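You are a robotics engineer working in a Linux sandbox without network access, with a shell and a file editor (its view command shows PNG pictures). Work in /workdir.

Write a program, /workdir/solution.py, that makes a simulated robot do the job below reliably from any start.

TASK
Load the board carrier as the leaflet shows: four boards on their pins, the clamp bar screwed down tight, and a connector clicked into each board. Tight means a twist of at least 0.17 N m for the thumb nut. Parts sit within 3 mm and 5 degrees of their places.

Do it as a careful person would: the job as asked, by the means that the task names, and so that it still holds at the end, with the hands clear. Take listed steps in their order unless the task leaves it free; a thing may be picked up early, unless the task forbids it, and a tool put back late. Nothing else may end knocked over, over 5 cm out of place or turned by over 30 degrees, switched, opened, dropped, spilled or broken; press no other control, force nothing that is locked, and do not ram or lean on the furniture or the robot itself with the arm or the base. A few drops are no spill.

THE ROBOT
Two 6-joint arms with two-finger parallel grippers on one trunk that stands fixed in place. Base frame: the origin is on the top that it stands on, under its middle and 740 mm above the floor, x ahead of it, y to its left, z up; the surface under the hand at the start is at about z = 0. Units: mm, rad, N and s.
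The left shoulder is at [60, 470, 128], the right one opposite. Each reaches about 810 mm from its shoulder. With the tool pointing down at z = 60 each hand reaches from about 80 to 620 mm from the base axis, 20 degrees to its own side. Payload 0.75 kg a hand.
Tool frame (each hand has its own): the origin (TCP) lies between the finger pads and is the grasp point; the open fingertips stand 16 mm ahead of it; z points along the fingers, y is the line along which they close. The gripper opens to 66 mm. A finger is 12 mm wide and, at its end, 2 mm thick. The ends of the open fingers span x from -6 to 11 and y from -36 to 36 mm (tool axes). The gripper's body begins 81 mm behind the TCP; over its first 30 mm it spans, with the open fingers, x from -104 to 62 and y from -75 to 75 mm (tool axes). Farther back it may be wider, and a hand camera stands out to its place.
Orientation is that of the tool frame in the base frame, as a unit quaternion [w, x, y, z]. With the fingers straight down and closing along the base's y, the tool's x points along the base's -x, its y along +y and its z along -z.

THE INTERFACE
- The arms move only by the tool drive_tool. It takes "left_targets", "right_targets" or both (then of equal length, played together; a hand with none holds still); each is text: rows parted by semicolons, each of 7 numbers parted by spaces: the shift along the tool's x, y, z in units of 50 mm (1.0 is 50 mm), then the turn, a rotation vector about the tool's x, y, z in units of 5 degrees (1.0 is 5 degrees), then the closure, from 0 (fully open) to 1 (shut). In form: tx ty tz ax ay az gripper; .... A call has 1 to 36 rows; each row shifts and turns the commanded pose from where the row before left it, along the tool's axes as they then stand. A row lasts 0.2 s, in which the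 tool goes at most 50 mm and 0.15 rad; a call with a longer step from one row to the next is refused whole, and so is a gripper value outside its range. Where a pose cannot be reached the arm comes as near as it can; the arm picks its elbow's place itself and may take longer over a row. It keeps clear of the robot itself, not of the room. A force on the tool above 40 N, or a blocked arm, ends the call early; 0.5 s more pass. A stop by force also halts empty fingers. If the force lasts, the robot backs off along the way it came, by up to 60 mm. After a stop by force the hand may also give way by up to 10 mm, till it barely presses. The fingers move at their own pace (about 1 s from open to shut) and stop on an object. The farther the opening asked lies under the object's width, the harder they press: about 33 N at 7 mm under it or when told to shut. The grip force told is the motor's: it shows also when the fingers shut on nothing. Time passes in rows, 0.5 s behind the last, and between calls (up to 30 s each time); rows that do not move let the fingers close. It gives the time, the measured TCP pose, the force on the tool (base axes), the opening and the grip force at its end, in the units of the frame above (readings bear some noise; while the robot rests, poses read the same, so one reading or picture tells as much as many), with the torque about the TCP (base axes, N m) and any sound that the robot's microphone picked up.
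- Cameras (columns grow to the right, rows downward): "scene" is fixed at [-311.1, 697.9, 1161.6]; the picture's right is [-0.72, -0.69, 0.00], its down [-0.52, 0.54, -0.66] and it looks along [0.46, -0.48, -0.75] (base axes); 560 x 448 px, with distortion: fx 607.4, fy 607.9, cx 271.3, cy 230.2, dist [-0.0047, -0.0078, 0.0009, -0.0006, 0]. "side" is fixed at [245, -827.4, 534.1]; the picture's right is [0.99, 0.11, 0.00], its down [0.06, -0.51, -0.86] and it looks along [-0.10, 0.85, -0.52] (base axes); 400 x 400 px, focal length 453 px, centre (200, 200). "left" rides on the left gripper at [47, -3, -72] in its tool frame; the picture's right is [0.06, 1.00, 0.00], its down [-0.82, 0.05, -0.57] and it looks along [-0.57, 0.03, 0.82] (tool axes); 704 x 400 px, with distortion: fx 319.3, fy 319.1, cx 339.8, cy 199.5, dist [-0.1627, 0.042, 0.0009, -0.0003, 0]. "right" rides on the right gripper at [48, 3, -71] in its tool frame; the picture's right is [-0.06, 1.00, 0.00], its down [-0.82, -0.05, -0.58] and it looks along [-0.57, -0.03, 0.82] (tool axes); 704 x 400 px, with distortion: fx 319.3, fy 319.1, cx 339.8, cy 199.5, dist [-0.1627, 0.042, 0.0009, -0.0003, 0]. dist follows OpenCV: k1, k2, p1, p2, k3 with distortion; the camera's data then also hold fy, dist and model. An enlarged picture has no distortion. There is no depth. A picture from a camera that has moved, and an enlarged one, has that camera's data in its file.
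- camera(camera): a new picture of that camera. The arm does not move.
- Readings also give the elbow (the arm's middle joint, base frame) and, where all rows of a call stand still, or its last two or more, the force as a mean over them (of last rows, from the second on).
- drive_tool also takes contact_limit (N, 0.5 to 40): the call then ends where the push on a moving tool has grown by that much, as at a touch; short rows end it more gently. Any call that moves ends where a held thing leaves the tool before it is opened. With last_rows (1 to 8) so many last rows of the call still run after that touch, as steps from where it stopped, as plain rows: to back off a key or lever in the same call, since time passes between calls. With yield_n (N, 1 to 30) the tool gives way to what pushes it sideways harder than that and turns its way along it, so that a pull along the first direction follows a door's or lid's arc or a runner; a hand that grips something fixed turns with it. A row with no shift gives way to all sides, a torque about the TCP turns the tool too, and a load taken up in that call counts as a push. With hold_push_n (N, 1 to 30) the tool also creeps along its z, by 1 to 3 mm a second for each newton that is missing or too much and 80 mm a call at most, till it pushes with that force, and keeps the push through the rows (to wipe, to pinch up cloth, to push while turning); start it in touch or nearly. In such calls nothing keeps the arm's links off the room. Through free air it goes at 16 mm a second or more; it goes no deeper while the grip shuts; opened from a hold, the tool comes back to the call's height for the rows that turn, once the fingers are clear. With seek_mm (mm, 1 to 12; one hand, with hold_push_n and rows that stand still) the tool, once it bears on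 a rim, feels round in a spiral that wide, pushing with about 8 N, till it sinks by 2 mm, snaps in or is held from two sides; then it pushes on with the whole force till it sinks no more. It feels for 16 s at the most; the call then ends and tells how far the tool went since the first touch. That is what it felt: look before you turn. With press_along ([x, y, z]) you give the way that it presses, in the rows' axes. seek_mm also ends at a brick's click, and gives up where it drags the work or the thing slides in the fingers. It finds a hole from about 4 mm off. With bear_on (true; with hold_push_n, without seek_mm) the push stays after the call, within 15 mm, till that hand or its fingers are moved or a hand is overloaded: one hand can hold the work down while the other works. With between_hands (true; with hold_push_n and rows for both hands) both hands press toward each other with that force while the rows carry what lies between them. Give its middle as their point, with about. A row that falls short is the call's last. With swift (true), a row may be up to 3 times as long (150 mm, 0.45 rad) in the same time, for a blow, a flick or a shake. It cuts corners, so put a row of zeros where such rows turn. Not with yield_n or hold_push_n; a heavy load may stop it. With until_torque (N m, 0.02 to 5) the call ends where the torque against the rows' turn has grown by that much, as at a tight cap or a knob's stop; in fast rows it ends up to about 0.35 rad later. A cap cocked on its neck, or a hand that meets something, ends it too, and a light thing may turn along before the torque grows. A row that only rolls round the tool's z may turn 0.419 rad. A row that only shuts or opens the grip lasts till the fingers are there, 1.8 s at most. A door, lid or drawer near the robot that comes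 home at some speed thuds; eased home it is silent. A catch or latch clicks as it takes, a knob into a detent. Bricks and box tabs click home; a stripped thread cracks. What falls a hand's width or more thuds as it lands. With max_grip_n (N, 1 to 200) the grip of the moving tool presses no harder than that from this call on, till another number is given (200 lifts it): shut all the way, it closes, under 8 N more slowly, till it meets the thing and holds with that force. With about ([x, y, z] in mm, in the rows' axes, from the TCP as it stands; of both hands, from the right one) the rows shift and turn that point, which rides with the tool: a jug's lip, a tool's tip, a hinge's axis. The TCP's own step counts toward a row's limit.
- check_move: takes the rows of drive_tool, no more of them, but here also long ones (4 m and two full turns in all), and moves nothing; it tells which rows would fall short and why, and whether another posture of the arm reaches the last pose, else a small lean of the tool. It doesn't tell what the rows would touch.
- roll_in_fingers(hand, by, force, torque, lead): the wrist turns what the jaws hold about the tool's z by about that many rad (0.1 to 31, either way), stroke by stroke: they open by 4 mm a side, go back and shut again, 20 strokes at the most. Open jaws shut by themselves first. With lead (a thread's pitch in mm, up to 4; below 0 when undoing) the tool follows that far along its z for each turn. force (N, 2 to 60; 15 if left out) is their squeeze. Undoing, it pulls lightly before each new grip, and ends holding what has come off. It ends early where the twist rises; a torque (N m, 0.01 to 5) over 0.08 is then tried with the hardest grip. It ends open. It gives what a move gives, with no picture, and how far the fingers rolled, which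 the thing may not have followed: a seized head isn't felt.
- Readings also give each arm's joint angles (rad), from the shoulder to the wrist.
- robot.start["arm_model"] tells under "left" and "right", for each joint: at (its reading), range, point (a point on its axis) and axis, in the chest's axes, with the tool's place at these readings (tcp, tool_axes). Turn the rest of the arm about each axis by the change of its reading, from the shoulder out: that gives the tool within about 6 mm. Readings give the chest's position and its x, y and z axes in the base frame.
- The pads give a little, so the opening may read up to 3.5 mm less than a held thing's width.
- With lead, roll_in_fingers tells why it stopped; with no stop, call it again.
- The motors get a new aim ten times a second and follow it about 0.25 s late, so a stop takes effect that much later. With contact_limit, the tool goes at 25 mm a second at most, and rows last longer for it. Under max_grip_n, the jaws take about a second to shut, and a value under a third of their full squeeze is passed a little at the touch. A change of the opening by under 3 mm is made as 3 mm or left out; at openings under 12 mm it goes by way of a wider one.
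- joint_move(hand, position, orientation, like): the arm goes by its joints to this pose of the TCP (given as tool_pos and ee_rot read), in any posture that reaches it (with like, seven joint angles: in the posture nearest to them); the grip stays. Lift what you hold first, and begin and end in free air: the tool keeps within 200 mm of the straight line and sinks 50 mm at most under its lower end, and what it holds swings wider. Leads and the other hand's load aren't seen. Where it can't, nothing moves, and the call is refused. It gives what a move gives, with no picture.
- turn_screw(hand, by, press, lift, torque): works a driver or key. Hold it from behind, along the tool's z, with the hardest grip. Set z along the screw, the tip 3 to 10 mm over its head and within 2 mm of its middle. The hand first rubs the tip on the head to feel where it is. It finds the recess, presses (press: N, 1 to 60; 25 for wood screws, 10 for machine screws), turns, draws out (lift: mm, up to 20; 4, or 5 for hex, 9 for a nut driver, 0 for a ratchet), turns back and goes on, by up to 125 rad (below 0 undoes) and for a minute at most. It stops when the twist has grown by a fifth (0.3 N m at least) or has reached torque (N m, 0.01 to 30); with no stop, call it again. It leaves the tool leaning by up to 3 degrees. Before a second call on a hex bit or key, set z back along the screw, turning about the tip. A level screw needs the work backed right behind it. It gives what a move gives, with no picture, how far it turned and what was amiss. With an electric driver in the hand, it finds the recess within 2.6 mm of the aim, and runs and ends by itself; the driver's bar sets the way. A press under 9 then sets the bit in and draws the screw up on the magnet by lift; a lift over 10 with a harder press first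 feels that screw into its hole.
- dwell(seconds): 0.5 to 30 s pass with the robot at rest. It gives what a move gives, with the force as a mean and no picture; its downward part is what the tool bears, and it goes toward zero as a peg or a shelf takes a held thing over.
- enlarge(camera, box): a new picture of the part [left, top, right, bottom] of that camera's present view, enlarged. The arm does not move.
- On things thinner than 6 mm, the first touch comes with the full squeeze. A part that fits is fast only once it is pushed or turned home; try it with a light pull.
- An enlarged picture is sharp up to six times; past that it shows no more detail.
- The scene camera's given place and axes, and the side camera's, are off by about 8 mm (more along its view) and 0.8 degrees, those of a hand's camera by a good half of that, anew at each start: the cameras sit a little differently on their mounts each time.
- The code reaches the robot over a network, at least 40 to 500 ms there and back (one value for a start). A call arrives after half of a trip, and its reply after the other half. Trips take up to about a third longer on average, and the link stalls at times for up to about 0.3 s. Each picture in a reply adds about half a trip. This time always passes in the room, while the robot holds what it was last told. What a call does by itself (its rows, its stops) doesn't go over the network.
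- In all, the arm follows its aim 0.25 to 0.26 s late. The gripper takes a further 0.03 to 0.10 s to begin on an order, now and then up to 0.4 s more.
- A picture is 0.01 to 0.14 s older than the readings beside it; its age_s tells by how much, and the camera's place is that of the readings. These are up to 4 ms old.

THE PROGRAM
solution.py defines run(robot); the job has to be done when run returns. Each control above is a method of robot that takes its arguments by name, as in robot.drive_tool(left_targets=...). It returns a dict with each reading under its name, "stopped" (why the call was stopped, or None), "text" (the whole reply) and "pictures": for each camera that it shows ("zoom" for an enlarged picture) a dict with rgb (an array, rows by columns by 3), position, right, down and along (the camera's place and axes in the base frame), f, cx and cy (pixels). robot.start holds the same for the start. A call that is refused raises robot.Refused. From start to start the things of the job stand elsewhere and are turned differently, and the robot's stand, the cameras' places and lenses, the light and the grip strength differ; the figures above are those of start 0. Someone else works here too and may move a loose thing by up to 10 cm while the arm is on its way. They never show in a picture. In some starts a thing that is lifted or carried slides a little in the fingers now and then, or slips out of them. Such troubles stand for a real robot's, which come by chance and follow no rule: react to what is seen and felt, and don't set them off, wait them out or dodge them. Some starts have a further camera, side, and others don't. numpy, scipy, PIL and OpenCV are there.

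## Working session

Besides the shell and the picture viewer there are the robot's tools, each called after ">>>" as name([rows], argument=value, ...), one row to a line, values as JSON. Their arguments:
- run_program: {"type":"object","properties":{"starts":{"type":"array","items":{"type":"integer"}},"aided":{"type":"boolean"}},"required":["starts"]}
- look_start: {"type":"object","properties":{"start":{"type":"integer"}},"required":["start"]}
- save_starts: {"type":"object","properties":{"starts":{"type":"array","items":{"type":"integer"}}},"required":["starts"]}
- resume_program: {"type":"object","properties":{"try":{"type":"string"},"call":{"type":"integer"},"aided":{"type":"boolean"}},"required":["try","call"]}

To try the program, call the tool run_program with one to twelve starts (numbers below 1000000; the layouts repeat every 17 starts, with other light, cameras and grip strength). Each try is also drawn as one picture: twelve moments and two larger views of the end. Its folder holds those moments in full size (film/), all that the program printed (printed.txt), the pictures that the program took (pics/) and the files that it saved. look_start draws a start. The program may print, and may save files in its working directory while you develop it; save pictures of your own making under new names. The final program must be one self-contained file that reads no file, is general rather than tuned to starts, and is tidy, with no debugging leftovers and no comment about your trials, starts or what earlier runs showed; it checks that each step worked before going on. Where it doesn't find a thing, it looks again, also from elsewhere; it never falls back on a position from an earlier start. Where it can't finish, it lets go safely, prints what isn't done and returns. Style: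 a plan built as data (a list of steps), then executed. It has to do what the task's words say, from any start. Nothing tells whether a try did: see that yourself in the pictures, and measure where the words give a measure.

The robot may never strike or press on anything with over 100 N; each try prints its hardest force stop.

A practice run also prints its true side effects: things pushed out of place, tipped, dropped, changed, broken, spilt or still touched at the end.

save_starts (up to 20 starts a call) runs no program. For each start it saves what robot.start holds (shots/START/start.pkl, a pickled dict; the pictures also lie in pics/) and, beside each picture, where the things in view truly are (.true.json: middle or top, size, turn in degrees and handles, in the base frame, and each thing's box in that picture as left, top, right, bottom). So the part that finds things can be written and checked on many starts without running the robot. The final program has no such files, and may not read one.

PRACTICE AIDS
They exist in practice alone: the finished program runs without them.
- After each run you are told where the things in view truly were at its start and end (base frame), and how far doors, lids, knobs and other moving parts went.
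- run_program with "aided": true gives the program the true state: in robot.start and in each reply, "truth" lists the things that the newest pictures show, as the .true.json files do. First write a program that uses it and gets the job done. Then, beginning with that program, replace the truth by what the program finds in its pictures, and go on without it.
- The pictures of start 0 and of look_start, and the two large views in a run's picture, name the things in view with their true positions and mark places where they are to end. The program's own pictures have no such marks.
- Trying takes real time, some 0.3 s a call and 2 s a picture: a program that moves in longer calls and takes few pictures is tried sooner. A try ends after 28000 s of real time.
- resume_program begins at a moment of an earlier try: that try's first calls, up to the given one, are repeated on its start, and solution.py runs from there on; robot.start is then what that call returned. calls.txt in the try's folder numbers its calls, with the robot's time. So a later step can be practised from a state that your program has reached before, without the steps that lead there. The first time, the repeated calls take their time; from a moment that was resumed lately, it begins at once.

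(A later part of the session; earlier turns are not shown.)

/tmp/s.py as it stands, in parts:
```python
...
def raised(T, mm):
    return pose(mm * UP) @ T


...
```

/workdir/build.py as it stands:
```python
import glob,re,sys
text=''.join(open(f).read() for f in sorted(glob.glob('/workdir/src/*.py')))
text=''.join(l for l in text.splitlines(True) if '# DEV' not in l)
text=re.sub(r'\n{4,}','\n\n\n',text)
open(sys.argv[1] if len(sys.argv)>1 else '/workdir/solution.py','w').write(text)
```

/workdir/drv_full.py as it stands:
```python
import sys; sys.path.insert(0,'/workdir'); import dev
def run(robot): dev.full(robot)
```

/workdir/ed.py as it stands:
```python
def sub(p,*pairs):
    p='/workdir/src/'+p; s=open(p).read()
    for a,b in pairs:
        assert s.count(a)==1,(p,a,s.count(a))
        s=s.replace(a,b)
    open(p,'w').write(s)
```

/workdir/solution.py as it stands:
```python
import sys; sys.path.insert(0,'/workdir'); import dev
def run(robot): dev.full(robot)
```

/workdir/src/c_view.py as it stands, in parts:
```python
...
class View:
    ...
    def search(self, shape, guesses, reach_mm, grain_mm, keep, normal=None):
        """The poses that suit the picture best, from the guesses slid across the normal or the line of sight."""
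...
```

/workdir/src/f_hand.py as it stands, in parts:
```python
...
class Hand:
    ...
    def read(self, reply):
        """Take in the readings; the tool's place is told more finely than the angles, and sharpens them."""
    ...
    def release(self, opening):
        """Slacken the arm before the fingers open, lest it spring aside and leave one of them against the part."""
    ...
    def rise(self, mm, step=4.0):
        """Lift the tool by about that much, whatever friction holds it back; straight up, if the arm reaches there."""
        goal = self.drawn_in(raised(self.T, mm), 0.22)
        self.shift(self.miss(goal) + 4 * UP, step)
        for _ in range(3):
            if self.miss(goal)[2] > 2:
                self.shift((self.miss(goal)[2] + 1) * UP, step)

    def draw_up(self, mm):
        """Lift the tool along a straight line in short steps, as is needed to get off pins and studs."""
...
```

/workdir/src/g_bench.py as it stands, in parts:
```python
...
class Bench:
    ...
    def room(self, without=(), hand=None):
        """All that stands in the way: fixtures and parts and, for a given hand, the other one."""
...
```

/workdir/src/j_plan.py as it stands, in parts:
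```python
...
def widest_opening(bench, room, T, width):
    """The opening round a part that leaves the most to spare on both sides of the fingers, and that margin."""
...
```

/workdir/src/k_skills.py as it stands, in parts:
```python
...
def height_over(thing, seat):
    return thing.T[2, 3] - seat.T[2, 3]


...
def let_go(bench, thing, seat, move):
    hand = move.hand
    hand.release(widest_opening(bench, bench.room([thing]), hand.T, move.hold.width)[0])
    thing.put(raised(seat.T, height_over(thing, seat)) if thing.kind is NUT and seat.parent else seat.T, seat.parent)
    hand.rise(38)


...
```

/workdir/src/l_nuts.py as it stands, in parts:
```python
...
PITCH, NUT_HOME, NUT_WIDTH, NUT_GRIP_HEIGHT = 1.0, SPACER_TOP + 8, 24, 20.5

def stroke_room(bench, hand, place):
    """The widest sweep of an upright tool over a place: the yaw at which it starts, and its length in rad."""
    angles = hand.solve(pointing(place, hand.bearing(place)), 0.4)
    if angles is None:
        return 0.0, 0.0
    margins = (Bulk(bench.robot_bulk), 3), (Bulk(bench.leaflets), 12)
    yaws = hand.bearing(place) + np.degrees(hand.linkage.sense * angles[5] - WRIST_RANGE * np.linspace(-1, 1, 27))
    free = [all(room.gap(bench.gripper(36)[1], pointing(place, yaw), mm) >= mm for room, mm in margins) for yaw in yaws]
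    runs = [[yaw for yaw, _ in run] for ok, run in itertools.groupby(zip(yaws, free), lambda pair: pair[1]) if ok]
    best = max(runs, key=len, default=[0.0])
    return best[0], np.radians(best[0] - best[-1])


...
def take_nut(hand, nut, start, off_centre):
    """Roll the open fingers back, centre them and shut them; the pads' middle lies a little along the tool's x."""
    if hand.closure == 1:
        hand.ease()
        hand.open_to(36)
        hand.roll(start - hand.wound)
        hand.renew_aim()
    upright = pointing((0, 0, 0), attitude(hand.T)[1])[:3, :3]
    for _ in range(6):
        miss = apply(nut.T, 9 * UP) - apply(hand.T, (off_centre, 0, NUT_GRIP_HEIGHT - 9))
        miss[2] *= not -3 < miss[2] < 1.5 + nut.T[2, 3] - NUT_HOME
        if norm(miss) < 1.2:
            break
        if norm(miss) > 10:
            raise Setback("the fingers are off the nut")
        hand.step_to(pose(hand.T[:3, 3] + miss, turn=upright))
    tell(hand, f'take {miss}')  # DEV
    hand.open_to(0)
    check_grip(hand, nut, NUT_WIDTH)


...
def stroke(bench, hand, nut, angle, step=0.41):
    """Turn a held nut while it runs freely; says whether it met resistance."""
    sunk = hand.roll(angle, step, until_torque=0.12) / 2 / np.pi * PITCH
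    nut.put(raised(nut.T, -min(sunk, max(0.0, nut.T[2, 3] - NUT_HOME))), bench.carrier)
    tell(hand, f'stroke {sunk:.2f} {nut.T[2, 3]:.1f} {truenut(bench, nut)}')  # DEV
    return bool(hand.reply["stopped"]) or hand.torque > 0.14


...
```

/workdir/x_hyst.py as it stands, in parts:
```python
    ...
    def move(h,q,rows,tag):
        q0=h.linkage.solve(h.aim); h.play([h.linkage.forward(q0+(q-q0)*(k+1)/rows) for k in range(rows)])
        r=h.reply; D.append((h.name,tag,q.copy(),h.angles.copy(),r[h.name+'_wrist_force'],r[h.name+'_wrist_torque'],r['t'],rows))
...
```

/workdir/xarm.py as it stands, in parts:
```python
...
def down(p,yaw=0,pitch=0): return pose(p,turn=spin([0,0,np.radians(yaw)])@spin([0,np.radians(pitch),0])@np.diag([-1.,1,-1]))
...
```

```bash
cd /workdir; grep -nE "^CK|^done|^setback|stroke|nut at|^==" runs/049_start88/log.txt | sed -n 10,90p | cut -c1-200
```

```text
100:done: board 2 on its pins
101:CK 162 board 3 on its pins
102:== board left 44 (0, 0) 0.3 True 0 162
122:done: board 3 on its pins
123:CK 200 board 4 on its pins
124:== board left 54 (0, 0) 0.6 True 0 200
146:done: board 4 on its pins
147:CK 236 clamp bar on the studs
148:== bar right 16 (0, 12) 0.8 True 0 236
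171:done: clamp bar on the studs
172:CK 280 thumb nut 1 on its stud
173:== nut right 24 (0, 0) 0.0 True 0 280
194:done: thumb nut 1 on its stud
195:CK 316 thumb nut 1 run down
200:      stroke 0.83 54.4 (118.0, 57.0) t 626.5 [ 205.12 -164.21   74.14] F [3.3, 7.1, -0.1] M [-0.14, 0.01, 0.0] open 21.5
203:      stroke 0.83 53.6 (179.0, 56.0) t 636.2 [ 205.51 -165.41   73.93] F [1.8, 2.1, 0.7] M [-0.07, -0.14, 0.05] open 23.2
206:      stroke 0.83 52.7 (-107.0, 55.0) t 646.1 [ 205.36 -166.28   73.77] F [-0.2, 1.9, -0.3] M [-0.01, -0.23, 0.01] open 21.5
209:      stroke 0.83 51.9 (-46.0, 54.0) t 655.8 [ 205.15 -165.46   73.64] F [1.7, 3.7, 0.2] M [-0.12, -0.16, 0.03] open 22.9
212:      stroke 0.83 51.1 (27.0, 53.0) t 667.3 [ 205.18 -165.31   73.18] F [-0.9, -1.5, -0.2] M [0.11, -0.2, 0.03] open 21.5
215:      stroke 0.83 50.9 (89.0, 53.0) t 676.9 [ 205.27 -164.25   72.57] F [0.0, 1.1, 0.8] M [-0.1, 0.05, 0.0] open 23.2
218:      stroke 0.83 50.9 (160.0, 52.0) t 686.3 [ 205.05 -163.63   71.96] F [1.3, 2.9, 0.6] M [-0.03, 0.02, -0.05] open 21.8
221:      stroke 0.82 50.9 (-136.0, 51.0) t 697.8 [ 205.08 -164.63   71.6 ] F [2.1, 1.9, 0.6] M [0.01, -0.06, 0.16] open 22.9
224:      nut at 48.9 t 704.1 [ 205.88 -164.62  107.28] F [-0.2, 0.5, -3.0] M [0.13, -0.02, -0.03] open 40.0
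225:done: thumb nut 1 run down
226:CK 362 thumb nut 2 on its stud
227:== nut left 24 (0, 0) 0.0 True 0 362
229:setback at 'thumb nut 2 on its stud': the nut is not seen where it should be
246:CK 419 thumb nut 2 on its stud
247:== nut left 24 (0, 0) 1.2 True 0 419
268:done: thumb nut 2 on its stud
269:CK 456 thumb nut 2 run down
274:      stroke 0.82 57.6 (-164.0, 57.0) t 936.6 [262.17  98.91  77.94] F [1.2, -2.8, 0.8] M [-0.08, 0.12, 0.1] open 23.2
277:      stroke 0.35 57.3 (73.0, 56.0) t 947.8 [263.3   97.91  77.03] F [-0.5, 1.7, -0.2] M [-0.03, -0.12, -0.13] open 21.5
280:      nut at 57.2 t 954.2 [262.02  99.77 112.74] F [-0.1, -0.6, -2.6] M [-0.07, -0.08, 0.03] open 39.4
281:setback at 'thumb nut 2 run down': the nut does not run down its stud
294:CK 523 thumb nut 2 run down
299:      stroke 0.12 57.4 (25.0, 56.0) t 1084.2 [264.54  99.63  78.16] F [-1.3, 1.3, -0.5] M [-0.11, -0.1, 0.05] open 22.0
302:      nut at 56.5 t 1090.5 [263.18 101.11 113.53] F [-0.2, -0.4, -3.7] M [-0.07, -0.1, -0.04] open 39.7
303:setback at 'thumb nut 2 run down': the nut does not run down its stud
316:CK 585 thumb nut 2 run down
321:      stroke 0.53 56.6 (-171.0, 56.0) t 1220.5 [262.96  98.48  77.97] F [-0.5, 0.5, -0.2] M [-0.04, -0.05, -0.18] open 21.5
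324:      nut at 55.6 t 1227.3 [261.24 100.18 114.5 ] F [0.5, 0.2, -2.8] M [-0.15, -0.06, -0.02] open 39.4
325:done: thumb nut 2 run down
326:CK 599 thumb nut 2 tight
331:      stroke 0.02 56.6 (-171.0, 56.0) t 1248.1 [263.52 100.23  75.72] F [-0.2, 1.5, 0.1] M [-0.23, 0.05, -0.17] open 21.5
354:      nut at 56.0 twist [0.   0.19 0.16 0.23 0.29] t 1292.6 [262.3  102.33 111.88] F [-0.3, -0.7, -3.2] M [-0.11, -0.11, -0.04] open 40.3
355:setback at 'thumb nut 2 tight': the nut is not screwed down tight
368:CK 692 thumb nut 2 tight
373:      stroke 0.01 56.4 (74.0, 56.0) t 1423.4 [263.03  99.86  76.59] F [-0.2, 0.8, -0.6] M [-0.04, -0.1, -0.15] open 22.9
386:      nut at 56.1 twist [0.   0.24 0.26] t 1448.0 [260.68 104.14 112.87] F [0.5, 0.0, -4.4] M [-0.15, -0.04, 0.0] open 40.0
387:setback at 'thumb nut 2 tight': the nut is not screwed down tight
400:CK 768 thumb nut 2 tight
405:      stroke 0.03 56.1 (8.0, 55.0) t 1581.9 [263.26  99.66  76.61] F [0.4, 0.4, 0.9] M [-0.15, 0.02, -0.22] open 21.5
414:      nut at 55.9 twist [0.   0.26] t 1598.8 [261.78 103.34 112.74] F [0.2, -0.8, -2.8] M [-0.11, -0.05, -0.02] open 39.7
415:setback at 'thumb nut 2 tight': the nut is not screwed down tight
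428:CK 839 thumb nut 2 tight
433:      stroke 0.01 56.1 (-29.0, 55.0) t 1729.0 [263.14  99.56  76.49] F [0.0, 0.1, -1.4] M [-0.05, -0.11, -0.24] open 21.5
442:      nut at 54.9 twist [0.   0.27] t 1746.3 [261.39 103.15 111.87] F [-0.8, -0.1, -3.4] M [-0.12, -0.08, -0.01] open 39.7
443:setback at 'thumb nut 2 tight': the nut is not screwed down tight
456:CK 908 thumb nut 2 tight
461:      stroke 0.01 56.0 (-74.0, 55.0) t 1878.2 [263.25 100.21  76.61] F [1.5, -1.7, -0.9] M [0.1, -0.01, -0.22] open 21.8
467:      nut at 55.8 twist [0.   0.27] t 1891.5 [261.89 104.12 112.14] F [0.2, 0.4, -2.7] M [-0.13, -0.01, 0.02] open 39.7
468:setback at 'thumb nut 2 tight': the nut is not screwed down tight
481:CK 975 thumb nut 2 tight
486:      stroke 0.04 56.0 (-88.0, 55.0) t 2021.7 [263.56  99.85  76.83] F [-0.1, 0.9, -0.2] M [-0.03, -0.09, -0.25] open 21.5
493:      nut at 55.8 twist [0.   0.25] t 2036.1 [261.47 103.96 112.65] F [-0.1, -0.3, -3.1] M [-0.11, -0.11, 0.0] open 39.7
494:setback at 'thumb nut 2 tight': the nut is not screwed down tight
```

```bash
cd /workdir; cat src/d_parts.py
```

```text
# ---------------------------------------------------------------- the gripper and the parts

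FULL_OPENING, FINGERTIP, WRIST_RANGE, TIPPED = 66.0, 16.0, 2.6, 32
PAD_TOP, SPACER_TOP, BAR_LEVEL, STUD_TOP = 32.1, 42.9, 42.5, 63.0
PADS = (-90, -30, 30, 90)
PINS = ((-18, -23), (18, -1))
STUDS = ((-132, 12), (132, 12))
SOCKET = (0, -14, 1.6)


def finger_corners(opening, side, grow=0.0):
    corners = np.array([[8.1, 0, 14.5], [-1.8, 0, 14.6], [8.1, 1.7, 14.5], [-1.8, 1.7, 14.6],
                        [20.1, 4.8, -40.8], [17.9, 24.9, -36.2], [-23.9, 6.3, -44.6], [-23.9, 26, -44.6]])
    corners += grow * np.sign(corners - [3, 1, 0])
    return (corners + [0, opening / 2, 0]) * [1, side, 1]


def knuckle_corners(opening, side):
    corners = np.vstack([rod(16, -50.7, (6, 11), (27, 11), sides=10)[:, [0, 2, 1]], block((-25, 15), (4, 27), (-81, -44))])
    return (corners + [0, opening / 2, 0]) * [1, side, 1]


def finger_outline(opening):
    """The edges of the fingers that stand out against the bench in the hand's own camera."""
    shape, facing = Shape(), np.array([0.6, 0, -0.8])
    for side in (-1, 1):
        c = finger_corners(opening, side)
        shape.rows = np.vstack([shape.rows] + [edge_rows(c[a], c[b], facing, facing, 1.0)
                                               for a, b in ((2, 5), (0, 1), (0, 2), (1, 6))])
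    return shape


def finger_screen(opening):
    """What the fingers hide from the hand's own camera."""
    return Shape([solid for side in (-1, 1)
                  for solid in (finger_corners(opening, side, 0.6), knuckle_corners(opening, side))], step=100)


def gripper_bulk(opening):
    """The room that a gripper takes, with its camera and wrist."""
    tips = [(block((-6, 9), (0, 2), (15, 16)) + [0, opening / 2, 0]) * [1, side, 1] for side in (-1, 1)]
    fingers = [np.vstack([finger_corners(opening, side), tip]) for side, tip in zip((-1, 1), tips)]
    body = [block((-104, 62), (-75, 75), (-115, -81)), block((-115, 70), (-60, 60), (-215, -115)),
            block((25, 70), (-24, 24), (-90, -60))] + [knuckle_corners(opening, side) for side in (-1, 1)]
    return Shape(fingers, step=4) + Shape(body, step=10)


def robot_bulk():
    """The trunk and the feet of the arms."""
    pole = np.vstack([ring(0, 0, 60, 42, 8), ring(-150, 0, 500, 42, 8)])
    feet = [rod(60, y, (0, r), (z, r), sides=8) for y in (-470, 470) for z, r in ((25, 120), (170, 70))]
    return Shape([rod(0, 0, (0, 60), (45, 60), sides=12), pole] + feet, step=12)


def leaflet_bulk(half_width):
    """A standing leaflet, with room to spare; the middle of its front foot is the origin, x points back."""
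    section = ((-8, 0), (205, 0), (92, 278), (110, 278))
    return Shape([np.array([[x, y, z] for x, z in section for y in (-half_width, half_width)], float)], step=12)


class Kind:
    """What is known of a kind of part: its edges, the room it takes and how it may be held.

    A grip is the point between the pads, the axis along which they close, the width there and
    how far ahead of the TCP that point lies. The part looks the same after each of its turns.
    It lies at its level over the bench. Let down onto its seat, it meets it at the height of its entry,
    and under the height called lodged it has found its way in. While it is carried it may hang low by its sag.
    It counts as found where a picture shows the share of its edges called likeness.
    Its falls are the ways in which it can lie tilted or tipped over, as turns about its x and y in degrees.
    """

    def __init__(self, name, shape, bulk, grips=(), turns=(0,), level=0.0, entry=0.0, lodged=0.0, sag=4.0,
                 likeness=0.45, falls=()):
        self.name, self.shape, self.bulk = name, shape, Shape(bulk, step=4)
        self.grips, self.turns, self.level = grips, turns, level
        self.entry, self.lodged, self.sag, self.likeness = entry, lodged, sag, likeness
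        self.outline = 0.6 * shape.edges(np.array([100, 100, 300.0]))[:, 6].sum()
        self.lies = [self.laid(spin(np.radians([*fall, 0])), np.zeros(3)) for fall in ((0, 0), *falls)]

    def laid(self, turn, place):
        """The pose in which a part with that attitude stands round a place and rests on its level."""
        corners = self.bulk.corners @ turn.T
        return pose(place - np.r_[(corners.min(0) + corners.max(0))[:2] / 2, corners[:, 2].min()], turn=turn)


def make_carrier():
    plate = [block((-150, 150), (-55, 55), (2, 8), 0.9), block((-150, 150), (-55, 55), (8, 24), 1.4)]
    pads = [block((x - 20.55, x + 20.55), (-25.55, 23.55), (23.2, PAD_TOP), 0.8) for x in PADS]
    pins = [rod(x + a, b, (PAD_TOP, 1.5), (34.9, 1.5), (37.1, 0.7), sides=16) for x in PADS for a, b in PINS]
    spacers = [rod(x, y, (24, 6), (SPACER_TOP - 0.8, 6), (SPACER_TOP, 5.2)) for x, y in STUDS]
    studs = [rod(x, y, (SPACER_TOP, 3.05), (61.5, 3.05), (STUD_TOP, 2)) for x, y in STUDS]
    shape = Shape(plate + pads + pins + spacers + studs, [ring(x, -40, 24, 5) for x in (-135, 135)], 1.5)
    bulk = [block((-150, 150), (-55, 55), (0, 24))]
    bulk += [block((x - 20.5, x + 20.5), (-25.5, 23.5), (24, PAD_TOP)) for x in PADS]
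    bulk += [rod(x, y, (24, r), (z, r), sides=8) for x, y in STUDS for z, r in ((SPACER_TOP, 6), (STUD_TOP, 3.2))]
    return Kind("carrier", shape, bulk)


def make_board():
    plate, can = block((-22, 22), (-27, 27), (0, 1.65)), block((-13, 13), (4, 20), (1, 10.65), 0.6)
    walls = [block(x, y, (1.65, 5.6)) for x, y in (
        ((-14.4, -12.3), (-22.4, -5.6)), ((12.3, 14.4), (-22.4, -5.6)), ((-14.4, 14.4), (-7.7, -5.6)),
        ((-14.4, 3), (-22.4, -20.3)), ((7.2, 14.4), (-22.4, -20.3)))]
    chips = [block((-19.6, -13.6), (8, 16), (1.65, 2.35)), block((15.5, 19.5), (11, 17), (1.65, 2.3))]
    holes = [ring(x, y, 1.65, r) for x, y in PINS for r in (1.9, 2.95)]
    bulk = [plate, block((-13, 13), (4, 20), (0, 10.7)), block((-14.4, 14.4), (-22.4, -5.6), (0, 5.6))]
    grips = [((0, -8, 0.8), 0, 44, 10.5), ((0, 0, 0.8), 1, 54, 10.5), ((0, 12, 8), 0, 26, 11.5)]
    return Kind("board", Shape([plate, can] + walls + chips, holes, 1.0), bulk, grips,
                level=12, entry=5, lodged=2, sag=22, falls=((18, 0), (-18, 0), (0, 18), (0, -18)))


def make_bar():
    body = block((-145, 145), (-8, 8), (2, 10))
    shape = Shape([body], [ring(x, 0, 10, 3.5) for x, _ in STUDS], 1.5)
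    return Kind("bar", shape, [body], [((0, 0, 6), 1, 16, 8), ((0, 0, 6), 1, 16, 11.5)], (0, 180), level=12,
                entry=STUD_TOP - 2 - BAR_LEVEL, lodged=5.5, sag=22, likeness=0.72)


def make_nut():
    body, collar = rod(0, 0, (4, 12.25), (14, 12.25), sides=48), rod(0, 0, (0, 7), (4, 7))
    shape = Shape([body, collar], [ring(0, 0, 14, 3.27), ring(0, 0, 0, 3.27)[::-1]], 1.0)
    bulk = [rod(0, 0, (0, 7), (4, 12), (14, 12), sides=12)]
    return Kind("nut", shape, bulk, [((0, 0, 9), 1, 24, 10.5)], range(0, 360, 30), entry=STUD_TOP - 10 - BAR_LEVEL,
                lodged=8, falls=((180, 0), (90, 0), (39, 0)))


def make_connector():
    body, key = block((-12, 12), (-6, 6), (0, 14), 0.8), block((3.5, 6.5), (-8.3, -5.5), (0.1, 4.7))
    flex, head = block((-10.5, -0.5), (-0.1, 0.1), (13, 32)), block((-10.5, -0.5), (-1.75, 1.75), (31.3, 37.8))
    plates = block((-12.1, 12.1), (-5.6, 5.6), (0.3, 5.8))
    bulk = [block((-12, 12), (-6, 6), (0, 14)), key, block((-10.5, -0.5), (-2, 2), (14, 38))]
    grips = [((0, 0, 10), 1, 12, 11.5), ((0, 0, 10), 0, 24, 11.5)]
    return Kind("connector", Shape([body, key, flex, head, plates], step=0.7), bulk, grips, entry=4, lodged=2.6,
                falls=((-90, 0), (100, 0), (0, -92), (0, 90), (0, 118)))


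CARRIER, BOARD, BAR, NUT, CONNECTOR = make_carrier(), make_board(), make_bar(), make_nut(), make_connector()


class Thing:
    """A part and where it is: on the bench, or at a pose of its own on the carrier or in a hand.

    It is fitted once it is in its final seat, and askew after it has slipped or was left lying badly.
    """

    def __init__(self, kind, T):
        self.kind, self.fitted, self.askew = kind, False, False
        self.put(T)

    def put(self, T, parent=None):
        self.parent, self.local = parent, T if parent is None else inverse(parent.T) @ T

    @property
    def T(self):
        return self.local if self.parent is None else self.parent.T @ self.local

    @property
    def corners(self):
        return apply(self.T, self.kind.bulk.corners)

    @property
    def tipped(self):
        return self.kind in (NUT, CONNECTOR) and tilt_of(self.T) > TIPPED
```

```bash
cd /workdir; cat > /tmp/nutstat.py <<'E'
import glob,re
for f in sorted(glob.glob('runs/04*_start*/log.txt')+glob.glob('runs/03[5-9]*_start*/log.txt')):
    L=open(f).read().splitlines(); out=[]; last=None; n=0; mode=None
    for l in L:
        if l.startswith('CK') : mode='run down' in l; n=0; first=None
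        m=re.search(r'stroke (\S+) (\S+) \((\S+), (\S+)\)',l)
        if m and mode:
            last=(m.group(2),m.group(4)); n+=float(m.group(1))
        m=re.search(r'nut at (\S+) t',l)
        if m and mode: out.append(f'{n:.1f}mm est {last[0]} true {last[1]} seen {m.group(1)}')
    if out: print(f[5:17],' | '.join(out))
E
python3 /tmp/nutstat.py
```

```text
035_start39/ 5.5mm est 52.0 true 52.0 seen 52.0 | 5.0mm est 53.0 true 53.0 seen 53.2
035_start40/ 5.4mm est 53.1 true 52.0 seen 53.3 | 5.0mm est 51.0 true 53.0 seen 50.0
035_start41/ 5.4mm est 53.2 true 52.0 seen 53.4 | 4.9mm est 53.4 true 53.0 seen 53.3
035_start43/ 5.3mm est 51.2 true 52.0 seen 52.0 | 5.2mm est 51.5 true 53.0 seen 51.0
035_start44/ 4.1mm est 53.9 true 54.0 seen 54.5 | 5.8mm est 51.5 true 52.0 seen 51.6
037_start45/ 5.0mm est 51.1 true 53.0 seen 51.5 | 5.5mm est 51.1 true 52.0 seen 51.3
037_start46/ 4.9mm est 52.4 true 53.0 seen 52.5 | 4.9mm est 52.9 true 53.0 seen 52.2
037_start48/ 5.0mm est 51.4 true 53.0 seen 51.6 | 6.3mm est 52.7 true 52.0 seen 53.1
037_start49/ 5.0mm est 50.9 true 53.0 seen 50.8 | 4.4mm est 52.2 true 53.0 seen 51.0
037_start50/ 5.0mm est 52.9 true 53.0 seen 52.9 | 4.9mm est 52.0 true 53.0 seen 52.2
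045_start57/ 4.1mm est 54.9 true 53.0 seen 54.7 | 4.1mm est 53.5 true 54.0 seen 53.0
045_start58/ 4.9mm est 53.4 true 53.0 seen 53.7 | 0.0mm est 53.4 true 53.0 seen 53.5 | 4.1mm est 53.9 true 53.0 seen 53.9
045_start59/ 4.9mm est 52.6 true 53.0 seen 52.6 | 4.4mm est 52.6 true 53.0 seen 52.9
045_start60/ 4.9mm est 51.4 true 53.0 seen 51.3 | 1.3mm est 52.1 true 53.0 seen 51.8
045_start64/ 4.8mm est 52.3 true 53.0 seen 52.3 | 4.1mm est 53.6 true 53.0 seen 53.9
048_start72/ 4.9mm est 51.4 true 53.0 seen 51.6 | 5.0mm est 51.8 true 53.0 seen 52.0
049_start74/ 4.1mm est 55.2 true 53.0 seen 54.9 | 4.8mm est 53.0 true 53.0 seen 52.9
049_start75/ 5.0mm est 53.7 true 53.0 seen 53.9 | 4.1mm est 54.4 true 53.0 seen 53.5
049_start77/ 5.0mm est 51.2 true 53.0 seen 50.9 | 4.5mm est 52.0 true 53.0 seen 51.6
049_start81/ 4.1mm est 53.7 true 53.0 seen 53.5 | 4.5mm est 53.2 true 53.0 seen 52.5
049_start88/ 6.6mm est 50.9 true 51.0 seen 48.9 | 1.2mm est 57.3 true 56.0 seen 57.2 | 0.1mm est 57.4 true 56.0 seen 56.5 | 0.5mm est 56.6 true 56.0 seen 55.6
049_start89/ 4.5mm est 52.0 true 53.0 seen 52.7 | 4.0mm est 52.9 true 54.0 seen 53.2
```

```bash
cd /workdir; sed -n 172,228p runs/049_start88/log.txt | cut -c1-200
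```

```text
CK 280 thumb nut 1 on its stud
== nut right 24 (0, 0) 0.0 True 0 280
 99 see_resti r nut f=0.68 L=134 at [ 331.8 -287.5   -2.2] yaw 0.3 tilt 0.0 d [-1.4 -0.4 -2.2 -0.  -0.  -0. ] 0.1s
100 see_resti r nut f=0.75 L=133 at [ 330.9 -287.7   -1.8] yaw 0.3 tilt 0.1 d [-0.9 -0.2  0.4 -0.1  0.   0. ] 0.1s
101 see_held r nut f=0.74 L=99 at [ 204.4 -165.3   85.7] yaw 78.2 tilt 1.5 d [ 0.3  1.   0.4 -0.1 -0.4 -0.1] 0.1s
102 see_resti r carri f=0.61 L=879 at [243.5 -36.1  -1.9] yaw 78.9 tilt 0.4 d [-1.7 -1.9 -1.9  0.4  0.1  0.2] 0.3s
103 see_held r nut f=0.71 L=99 at [ 205.7 -163.3   70.9] yaw 78.8 tilt 0.4 d [-0.1 -0.2  0.2 -0.3 -0.  -0. ] 0.0s
104 see_resti r carri f=0.60 L=854 at [243.7 -36.1  -1.6] yaw 78.8 tilt 0.5 d [ 0.2  0.  -1.6  0.4  0.2 -0.1] 0.4s
      lined t 582.9 [-0.31 -0.1  13.13 -0.04  0.06  0.09] F [1.5, 1.3, 0.7] M [-0.1, 0.02, 0.03] open 21.5
      lower 2.5 t 585.2 [-0.47 -0.19  9.01  0.13 -0.02 -0.2 ] F [-0.6, 0.5, 1.8] M [-0.17, 0.02, 0.01] open 21.5
      lower 2.5 t 586.5 [-1.   -0.04  6.53  0.12 -0.03 -0.1 ] F [0.8, 0.6, 2.5] M [-0.1, 0.06, -0.04] open 21.5
      lower 2.5 t 587.8 [-0.9  -0.37  5.91  0.07 -0.02 -0.12] F [-3.0, -2.1, 12.3] M [-0.25, 0.05, 0.0] open 21.5
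      lower 2.5 t 589.0 [-0.91 -0.39  5.9   0.18 -0.07 -0.13] F [-3.6, -4.8, 17.4] M [-0.32, 0.01, -0.02] open 21.5
      stands t 589.0 [-0.91 -0.39  5.9   0.18 -0.07 -0.13] F [-3.6, -4.8, 17.4] M [-0.32, 0.01, -0.02] open 21.5
105 see_held r nut f=0.78 L=99 at [ 205.6 -164.3   55.9] yaw 78.7 tilt 0.4 d [-0.  -0.2 -0.  -1.  -0.2 -0. ] 0.1s
106 see_resti r carri f=0.54 L=855 at [243.7 -36.7  -1. ] yaw 78.9 tilt 0.4 d [ 0.1 -0.7 -1.   0.2 -0.4  0.1] 0.3s
      looked t 589.0 [-0.62 -0.13  5.06 -0.61  0.33 -0.2 ] F [-3.6, -4.8, 17.4] M [-0.32, 0.01, -0.02] open 21.5
   [312] drive_tool {'until_torque': 0.15} stopped=None {'t': 594.8}
      slack [-0.   0.1  0. ] opened [ 0.2  0.5 -0.3]
107 see_resti r carri f=0.57 L=1108 at [245.4 -37.4  -2.1] yaw 78.7 tilt 0.9 d [ 1.7 -0.7 -2.1  0.5 -0.7 -0.2] 0.3s
108 see_resti r nut f=0.69 L=134 at [ 206.6 -164.3   55.2] yaw 78.4 tilt 0.1 d [-0.5  0.7  1.8 -0.1 -0.1 -0.3] 0.1s
      seated t 600.2 [-0.48  0.7   6.43 -0.59  0.6  -0.28] F [0.6, 0.2, -3.7] M [0.13, -0.03, -0.02] open 39.4
done: thumb nut 1 on its stud
CK 316 thumb nut 1 run down
109 see_resti r carri f=0.70 L=547 at [243.1 -37.4  -2.4] yaw 78.6 tilt 0.7 d [-2.3  0.  -2.4  0.5  0.5 -0.1] 0.2s
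110 see_nut r nut f=0.76 L=134 at [ 205.3 -164.2   55.2] yaw 78.6 tilt 0.6 d [-0.4  0.7  7.5 -0.2 -0.   0. ] 0.1s
      take [-1.    0.61  0.  ] t 620.9 [ 206.34 -165.85   74.99] F [2.2, 2.2, 0.1] M [-0.07, 0.06, -0.02] open 35.4
   [328] drive_tool {'until_torque': 0.12} stopped=None {'t': 626.5}
      stroke 0.83 54.4 (118.0, 57.0) t 626.5 [ 205.12 -164.21   74.14] F [3.3, 7.1, -0.1] M [-0.14, 0.01, 0.0] open 21.5
      take [0.21 0.3  0.  ] t 631.6 [ 205.08 -165.56   74.04] F [0.2, 1.5, -0.6] M [-0.09, 0.06, -0.01] open 35.4
   [332] drive_tool {'until_torque': 0.12} stopped=None {'t': 636.2}
      stroke 0.83 53.6 (179.0, 56.0) t 636.2 [ 205.51 -165.41   73.93] F [1.8, 2.1, 0.7] M [-0.07, -0.14, 0.05] open 23.2
      take [0.53 0.23 0.  ] t 640.9 [ 204.78 -165.52   73.9 ] F [1.3, 2.7, -1.0] M [0.0, -0.02, -0.01] open 36.0
   [336] drive_tool {'until_torque': 0.12} stopped=None {'t': 646.1}
      stroke 0.83 52.7 (-107.0, 55.0) t 646.1 [ 205.36 -166.28   73.77] F [-0.2, 1.9, -0.3] M [-0.01, -0.23, 0.01] open 21.5
      take [ 0.71  0.51 -0.  ] t 651.0 [ 204.6  -165.79   73.94] F [0.0, 2.4, -0.3] M [-0.09, 0.08, 0.02] open 35.4
   [340] drive_tool {'until_torque': 0.12} stopped=None {'t': 655.8}
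      stroke 0.83 51.9 (-46.0, 54.0) t 655.8 [ 205.15 -165.46   73.64] F [1.7, 3.7, 0.2] M [-0.12, -0.16, 0.03] open 22.9
      take [ 0.6   0.73 -0.  ] t 662.0 [ 204.7  -166.01   73.72] F [-1.6, -2.5, -1.3] M [0.17, -0.05, -0.02] open 36.0
   [345] drive_tool {'until_torque': 0.12} stopped=None {'t': 667.3}
      stroke 0.83 51.1 (27.0, 53.0) t 667.3 [ 205.18 -165.31   73.18] F [-0.9, -1.5, -0.2] M [0.11, -0.2, 0.03] open 21.5
      take [-0.77 -0.43 -0.  ] t 672.2 [ 206.13 -164.87   73.26] F [1.1, 1.2, 0.8] M [-0.08, 0.07, 0.02] open 35.7
   [349] drive_tool {'until_torque': 0.12} stopped=None {'t': 676.9}
      stroke 0.83 50.9 (89.0, 53.0) t 676.9 [ 205.27 -164.25   72.57] F [0.0, 1.1, 0.8] M [-0.1, 0.05, 0.0] open 23.2
      take [-0.28 -0.78 -0.  ] t 681.6 [ 205.63 -164.48   72.77] F [-0.3, 0.5, -0.1] M [-0.16, 0.02, 0.0] open 36.0
   [353] drive_tool {'until_torque': 0.12} stopped=None {'t': 686.3}
      stroke 0.83 50.9 (160.0, 52.0) t 686.3 [ 205.05 -163.63   71.96] F [1.3, 2.9, 0.6] M [-0.03, 0.02, -0.05] open 21.8
      take [-0.13 -0.35 -0.  ] t 690.9 [ 205.49 -164.86   72.27] F [0.5, 2.4, 0.0] M [-0.05, 0.03, -0.01] open 35.7
   [357] drive_tool {'until_torque': 0.12} stopped=None {'t': 697.8}
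      stroke 0.82 50.9 (-136.0, 51.0) t 697.8 [ 205.08 -164.63   71.6 ] F [2.1, 1.9, 0.6] M [0.01, -0.06, 0.16] open 22.9
111 see_resti r carri f=0.63 L=688 at [243.2 -38.5  -2.4] yaw 78.8 tilt 0.3 d [ 0.1 -1.1 -2.4 -0.3  0.   0.2] 0.2s
112 see_nut r nut f=0.81 L=132 at [ 205.5 -164.9   48.9] yaw 78.8 tilt 0.6 d [-0.4  0.5 -0.3 -0.3 -0.1 -0. ] 0.1s
      nut at 48.9 t 704.1 [ 205.88 -164.62  107.28] F [-0.2, 0.5, -3.0] M [0.13, -0.02, -0.03] open 40.0
done: thumb nut 1 run down
CK 362 thumb nut 2 on its stud
== nut left 24 (0, 0) 0.0 True 0 362
113 see_resti l nut f=0.02 L=131 at [380.   40.3   2. ] yaw 0.5 tilt 0.0 d [ 7.6  5.3  2.  -0.   0.  -0. ] 0.0s
```

```bash
cd /workdir; python3 - <<'E'
from ed import sub
sub('l_nuts.py',("1.5 + nut.T[2, 3] - NUT_HOME","1.5 + thread_left(nut)"),
("-min(sunk, max(0.0, nut.T[2, 3] - NUT_HOME))","-min(sunk, thread_left(nut))"),
('''def stroke_room(''','''def thread_left(nut):
    """How far a nut on its stud may still go down."""
    return max(0.0, nut.local[2, 3] - NUT_HOME)


def stroke_room('''))
E
grep -n "NUT_HOME" src/*.py; grep -n -B32 -A32 "^setback" runs/049_start77/log.txt | cut -c1-190
```

```text
src/l_nuts.py:6:PITCH, NUT_HOME, NUT_WIDTH, NUT_GRIP_HEIGHT = 1.0, SPACER_TOP + 8, 24, 20.5
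src/l_nuts.py:11:    return max(0.0, nut.local[2, 3] - NUT_HOME)
69-      slack [0. 0. 0.] opened [0. 0. 0.]
70- 55 see_resti r carri f=0.64 L=1540 at [ 178.9 -196.4    0.2] yaw 156.3 tilt 0.5 d [ 0.4  0.9  0.2  0.2  0.5 -0.3] 0.2s
71- 56 see_resti r board f=0.71 L=829 at [ 261.7 -232.8   31.2] yaw 156.4 tilt 0.3 d [ 0.2 -0.1 -0.3 -0.1 -0.3  0.2] 0.1s
72-      seated t 245.5 [ 0.21 -0.07 -0.26 -0.29 -0.78  0.16] F [0.5, 0.3, -2.7] M [0.1, -0.03, -0.05] open 59.8
73-done: board 1 on its pins
74-CK 124 board 4 on its pins
75-== board right 54 (180, 0) 0.8 True 0 124
76- 57 see_resti r board f=0.66 L=834 at [206.2  -6.5   9.7] yaw -97.8 tilt 0.5 d [-0.2 -0.8 -2.3  0.5 -0.1  0.1] 0.1s
77- 58 see_resti r board f=0.70 L=816 at [206.4  -7.1   9.8] yaw -97.9 tilt 0.4 d [ 0.2 -0.5  0.1  0.3 -0.2 -0. ] 0.1s
78- 59 see_held r board f=0.69 L=761 at [  98.8 -161.8   74.6] yaw 155.4 tilt 1.0 d [ 0.2  0.4  0.1  0.3 -0.2 -0.2] 0.1s
79- 60 see_resti r carri f=0.69 L=633 at [ 179.5 -195.8   -1.1] yaw 156.4 tilt 0.2 d [ 0.6  0.6 -1.1 -0.1 -0.2  0.1] 0.2s
80- 61 see_held r board f=0.66 L=761 at [  96.9 -159.7   46.2] yaw 156.2 tilt 0.2 d [-0.   0.   0.1 -0.  -0.1  0. ] 0.1s
81- 62 see_resti r carri f=0.64 L=683 at [ 179.3 -195.9   -0.3] yaw 156.3 tilt 0.2 d [-0.2 -0.1 -0.3 -0.  -0.2 -0.1] 0.2s
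82-      lined t 279.9 [ 0.06  0.33  8.14 -0.11  0.02 -0.12] F [1.0, 2.1, 0.9] M [-0.09, 0.04, -0.04] open 52.7
83-      lower 2.5 t 282.2 [ 0.01 -1.06  3.29  0.21 -0.1   0.08] F [0.4, 0.7, 2.8] M [-0.07, 0.01, -0.02] open 52.7
84-      lower 2.5 t 283.4 [ 0.06 -0.86  0.12 -0.07 -0.07  0.19] F [1.1, 0.1, 2.1] M [-0.08, 0.01, -0.01] open 52.7
85-      lower 2.0 t 284.5 [ 0.05 -0.67 -0.57 -0.08 -0.07  0.19] F [0.6, -2.3, 10.6] M [-0.24, -0.03, -0.05] open 52.7
86-      lower 2.0 t 285.6 [ 0.05 -0.34 -0.58  0.02 -0.08  0.25] F [0.0, -4.2, 16.7] M [-0.5, 0.15, 0.05] open 52.7
87-      stands t 285.6 [ 0.05 -0.34 -0.58  0.02 -0.08  0.25] F [0.0, -4.2, 16.7] M [-0.5, 0.15, 0.05] open 52.7
88- 63 see_held r board f=0.65 L=761 at [  96.7 -160.1   31. ] yaw 156.6 tilt 0.5 d [-0.  -0.   0.1 -0.  -0.2  0. ] 0.1s
89- 64 see_resti r carri f=0.54 L=648 at [ 179.3 -196.1   -0.9] yaw 156.4 tilt 0.3 d [-0.  -0.3 -0.9 -0.1 -0.3  0.1] 0.2s
90-      looked t 285.6 [ 0.08 -0.05  0.26  0.13 -0.2   0.2 ] F [0.0, -4.2, 16.7] M [-0.5, 0.15, 0.05] open 52.7
91-      slack [ 0.  -0.1  0.1] opened [0.1 0.3 0.1]
92- 65 see_resti r carri f=0.39 L=1486 at [ 179.3 -195.9   -1. ] yaw 156.5 tilt 0.4 d [ 0.   0.3 -1.   0.1 -0.4  0.1] 0.3s
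93- 66 see_resti r board f=0.48 L=828 at [  95.6 -161.6   32.4] yaw 151.1 tilt 0.3 d [-1.  -1.6  1.8  0.2 -0.2 -5.4] 0.1s
94-      seated t 294.7 [-1.05 -1.61  1.79  0.12  0.2  -5.37] F [1.6, 0.2, -3.0] M [0.17, 0.03, -0.02] open 59.8
95- 67 see_resti r carri f=0.54 L=2665 at [ 179.1 -193.8   -0.6] yaw 156.4 tilt 0.3 d [-0.2  2.  -0.6  0.2 -0.3 -0. ] 0.3s
96- 68 see_resti r board f=0.55 L=634 at [  95.1 -159.3   30.6] yaw 152.8 tilt 0.2 d [-1.4 -1.3 -0.6 -0.1  0.2 -3.6] 0.1s
97-      seated t 302.9 [-1.35 -1.28 -0.59 -0.35  0.45 -3.63] F [-0.1, 2.9, 0.2] M [-0.17, -0.03, 0.0] open 65.7
98- 69 see_resti r carri f=0.47 L=2157 at [ 178.1 -194.1   -1.1] yaw 156.3 tilt 0.5 d [-1.  -0.2 -1.1  0.2 -0.4 -0.2] 0.3s
99- 70 see_resti r board f=0.41 L=884 at [  94.1 -159.    30.8] yaw 153.3 tilt 0.7 d [-1.3 -1.1  0.3  0.6 -0.4 -3. ] 0.1s
100-      seated t 307.1 [-1.33 -1.09  0.3   0.46  0.08 -2.97] F [-2.0, -2.0, -0.6] M [0.1, -0.12, -0.03] open 65.7
101:setback at 'board 4 on its pins': the board does not sit in its place
102-   TRACE check_seated:266 < carry:280 < install:296 < carry_out:71
103-   TRUTH [('d carrier', [180.0, -194.0, 31.0], 156.0, [0.0, 63.0]), ('sor board', [214.0, 69.0, 17.0], -93.0, [12.0, 23.0]), ('sor board', [96.0, -159.0, 40.0], 152.0, [31.0, 48.0]), ('s
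104- 71 see_resti r carri f=0.61 L=3963 at [ 179.  -194.    -0.1] yaw 156.4 tilt 0.0 d [ 0.9  0.1 -0.1  0.  -0.   0.2] 0.3s
105- 72 fit_falle r board f=0.68 L=920 at [  95.4 -159.4   34.6] yaw 152.7 tilt 7.1 d [ -0.   -1.4 -27.4  -1.6  -9.7 152.4] 0.6s
106- 73 fit_falle r board f=0.37 L=662 at [  95.5 -157.2   31. ] yaw -28.6 tilt 16.0 d [  0.1   0.5 -39.3  -1.5   4.6 -28.5] 0.5s
107- 74 fit_falle r board f=0.50 L=907 at [  95.9 -158.5   34.3] yaw 152.0 tilt 12.2 d [  0.4  -0.3 -36.1   1.8   7.7 151.8] 0.5s
108- 75 fit_falle r board f=0.32 L=802 at [  97.  -160.3   33.8] yaw 149.2 tilt 15.7 d [  1.8  -2.4 -35.    2.3  -5.9 150.2] 0.5s
109- 76 fit_falle r board f=0.40 L=670 at [  95.2 -159.1   32. ] yaw 155.4 tilt 13.1 d [ -0.5  -1.1 -36.8  -7.2  -0.6 154.8] 0.6s
110- 77 fit_falle r board f=0.68 L=895 at [  95.5 -159.2   34.3] yaw 152.8 tilt 7.4 d [ 0.   0.2 -0.3  0.4  0.4  0.1] 0.5s
111- 78 fit_falle r board f=0.67 L=921 at [  95.5 -159.    35. ] yaw 152.7 tilt 7.1 d [  0.1   0.4 -27.   -1.5  -9.6 152.4] 0.5s
112- 79 fit_falle r board f=0.40 L=504 at [  94.5 -160.    28.5] yaw -28.0 tilt 17.7 d [ -0.9  -0.8 -41.9  -0.4  -0.4 -28. ] 0.5s
113- 80 fit_falle r board f=0.49 L=883 at [  95.9 -158.    34.4] yaw 152.0 tilt 12.3 d [  0.6   1.7 -36.    1.7   7.6 151.8] 0.5s
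114- 81 fit_falle r board f=0.29 L=563 at [  97.3 -157.2   27.4] yaw 153.0 tilt 16.7 d [  2.1   2.2 -41.4   1.5  -1.2 153.2] 0.5s
115- 82 fit_falle r board f=0.44 L=482 at [  94.6 -154.1   24.5] yaw 154.8 tilt 16.5 d [ -1.    5.3 -44.3  -3.2  -3.  153.9] 0.6s
116- 83 fit_falle r board f=0.68 L=920 at [  95.5 -159.    35. ] yaw 152.7 tilt 7.1 d [ 0.   0.1 -0.1  0.1  0.   0. ] 0.5s
117- 84 cross_che r board f=0.72 L=879 at [  95.4 -159.9   33.8] yaw 152.8 tilt 6.3 d [  1.4  12.8 -23.3  -0.6   0.6   0.1] 0.3s
118-CK 170 board 4 on its pins
119-== board right 26 (180, 0) 1.6 True 6 170
120- 85 see_resti r carri f=0.70 L=661 at [ 179.2 -194.5   -0.7] yaw 156.5 tilt 0.3 d [ 0.2 -0.5 -0.7  0.2 -0.2  0.1] 0.2s
121- 86 see_resti r board f=0.70 L=814 at [  95.5 -160.1   34. ] yaw 152.9 tilt 6.8 d [ 0.   0.5  0.9  0.1 -0.4 -0. ] 0.1s
122- 87 see_resti r board f=0.74 L=757 at [  95.5 -160.7   33.8] yaw 152.8 tilt 6.7 d [-0.  -0.7 -0.1 -0.2 -0.1 -0.1] 0.1s
123- 88 see_held r board f=0.70 L=591 at [  96.7 -163.4   74. ] yaw 156.0 tilt 0.7 d [ 0.2 -0.1 -0.3 -0.2 -0.2 -0.3] 0.1s
124- 89 see_resti r carri f=0.64 L=1746 at [ 179.1 -193.1    0.6] yaw 156.4 tilt 3.2 d [-0.   1.3  0.6  3.  -1.  -0.1] 0.2s
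125- 90 see_held r board f=0.65 L=591 at [  94.9 -158.9   50.8] yaw 156.4 tilt 3.1 d [-0.  -0.   0.1 -0.  -0.1  0. ] 0.1s
126- 91 see_resti r carri f=0.64 L=1314 at [ 179.  -194.9   -0.6] yaw 156.5 tilt 0.3 d [-0.1 -1.8 -0.6  0.3 -0.2  0.1] 0.2s
127-      lined t 355.8 [-0.27  0.09  6.77 -0.28 -0.07  0.27] F [-0.9, -3.7, 0.3] M [-0.2, -0.02, 0.0] open 24.8
128-      lower 2.5 t 358.1 [-0.22  0.26  4.47  0.17  0.05  0.05] F [-0.9, 0.9, 2.5] M [-0.17, -0.03, 0.05] open 24.8
129-      lower 2.5 t 359.2 [ 0.26 -0.1   2.19  0.27  0.04 -0.06] F [0.4, -0.5, 1.9] M [-0.1, 0.0, 0.03] open 24.8
130-      lower 2.5 t 360.4 [ 0.3   0.2  -0.21  0.18  0.05 -0.  ] F [-0.3, -0.1, 6.5] M [-0.26, -0.11, 0.03] open 24.8
131-      lower 2.0 t 361.5 [ 0.29  0.3  -0.32  0.27  0.04 -0.  ] F [-0.2, -3.0, 17.8] M [-0.36, -0.08, 0.05] open 24.8
132-      stands t 361.5 [ 0.29  0.3  -0.32  0.27  0.04 -0.  ] F [-0.2, -3.0, 17.8] M [-0.36, -0.08, 0.05] open 24.8
133- 92 see_held r board f=0.62 L=591 at [  96.7 -158.8   31.1] yaw 156.5 tilt 0.6 d [ 0.  -0.   0.1  0.1 -0.1  0.1] 0.1s
```

```bash
cd /workdir; python3 - <<'E'
from ed import sub
sub('k_skills.py',('''    hand.release(widest_opening(bench, bench.room([thing]), hand.T, move.hold.width)[0])
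    thing.put(raised(seat.T, height_over(thing, seat)) if thing.kind is NUT and seat.parent else seat.T, seat.parent)
    hand.rise(38)
''','''    opening, margin = widest_opening(bench, bench.room([thing]), hand.T, move.hold.width)
    hand.release(opening)
    thing.put(raised(seat.T, height_over(thing, seat)) if thing.kind is NUT and seat.parent else seat.T, seat.parent)
    straight = 8 if margin < 5 else 0
    hand.draw_up(straight)
    hand.rise(38 - straight)
'''))
E
python3 build.py /tmp/b.py && python3 -c "import ast;ast.parse(open('/tmp/b.py').read())"; cp drv_full.py solution.py
```

```text
(no output)
```

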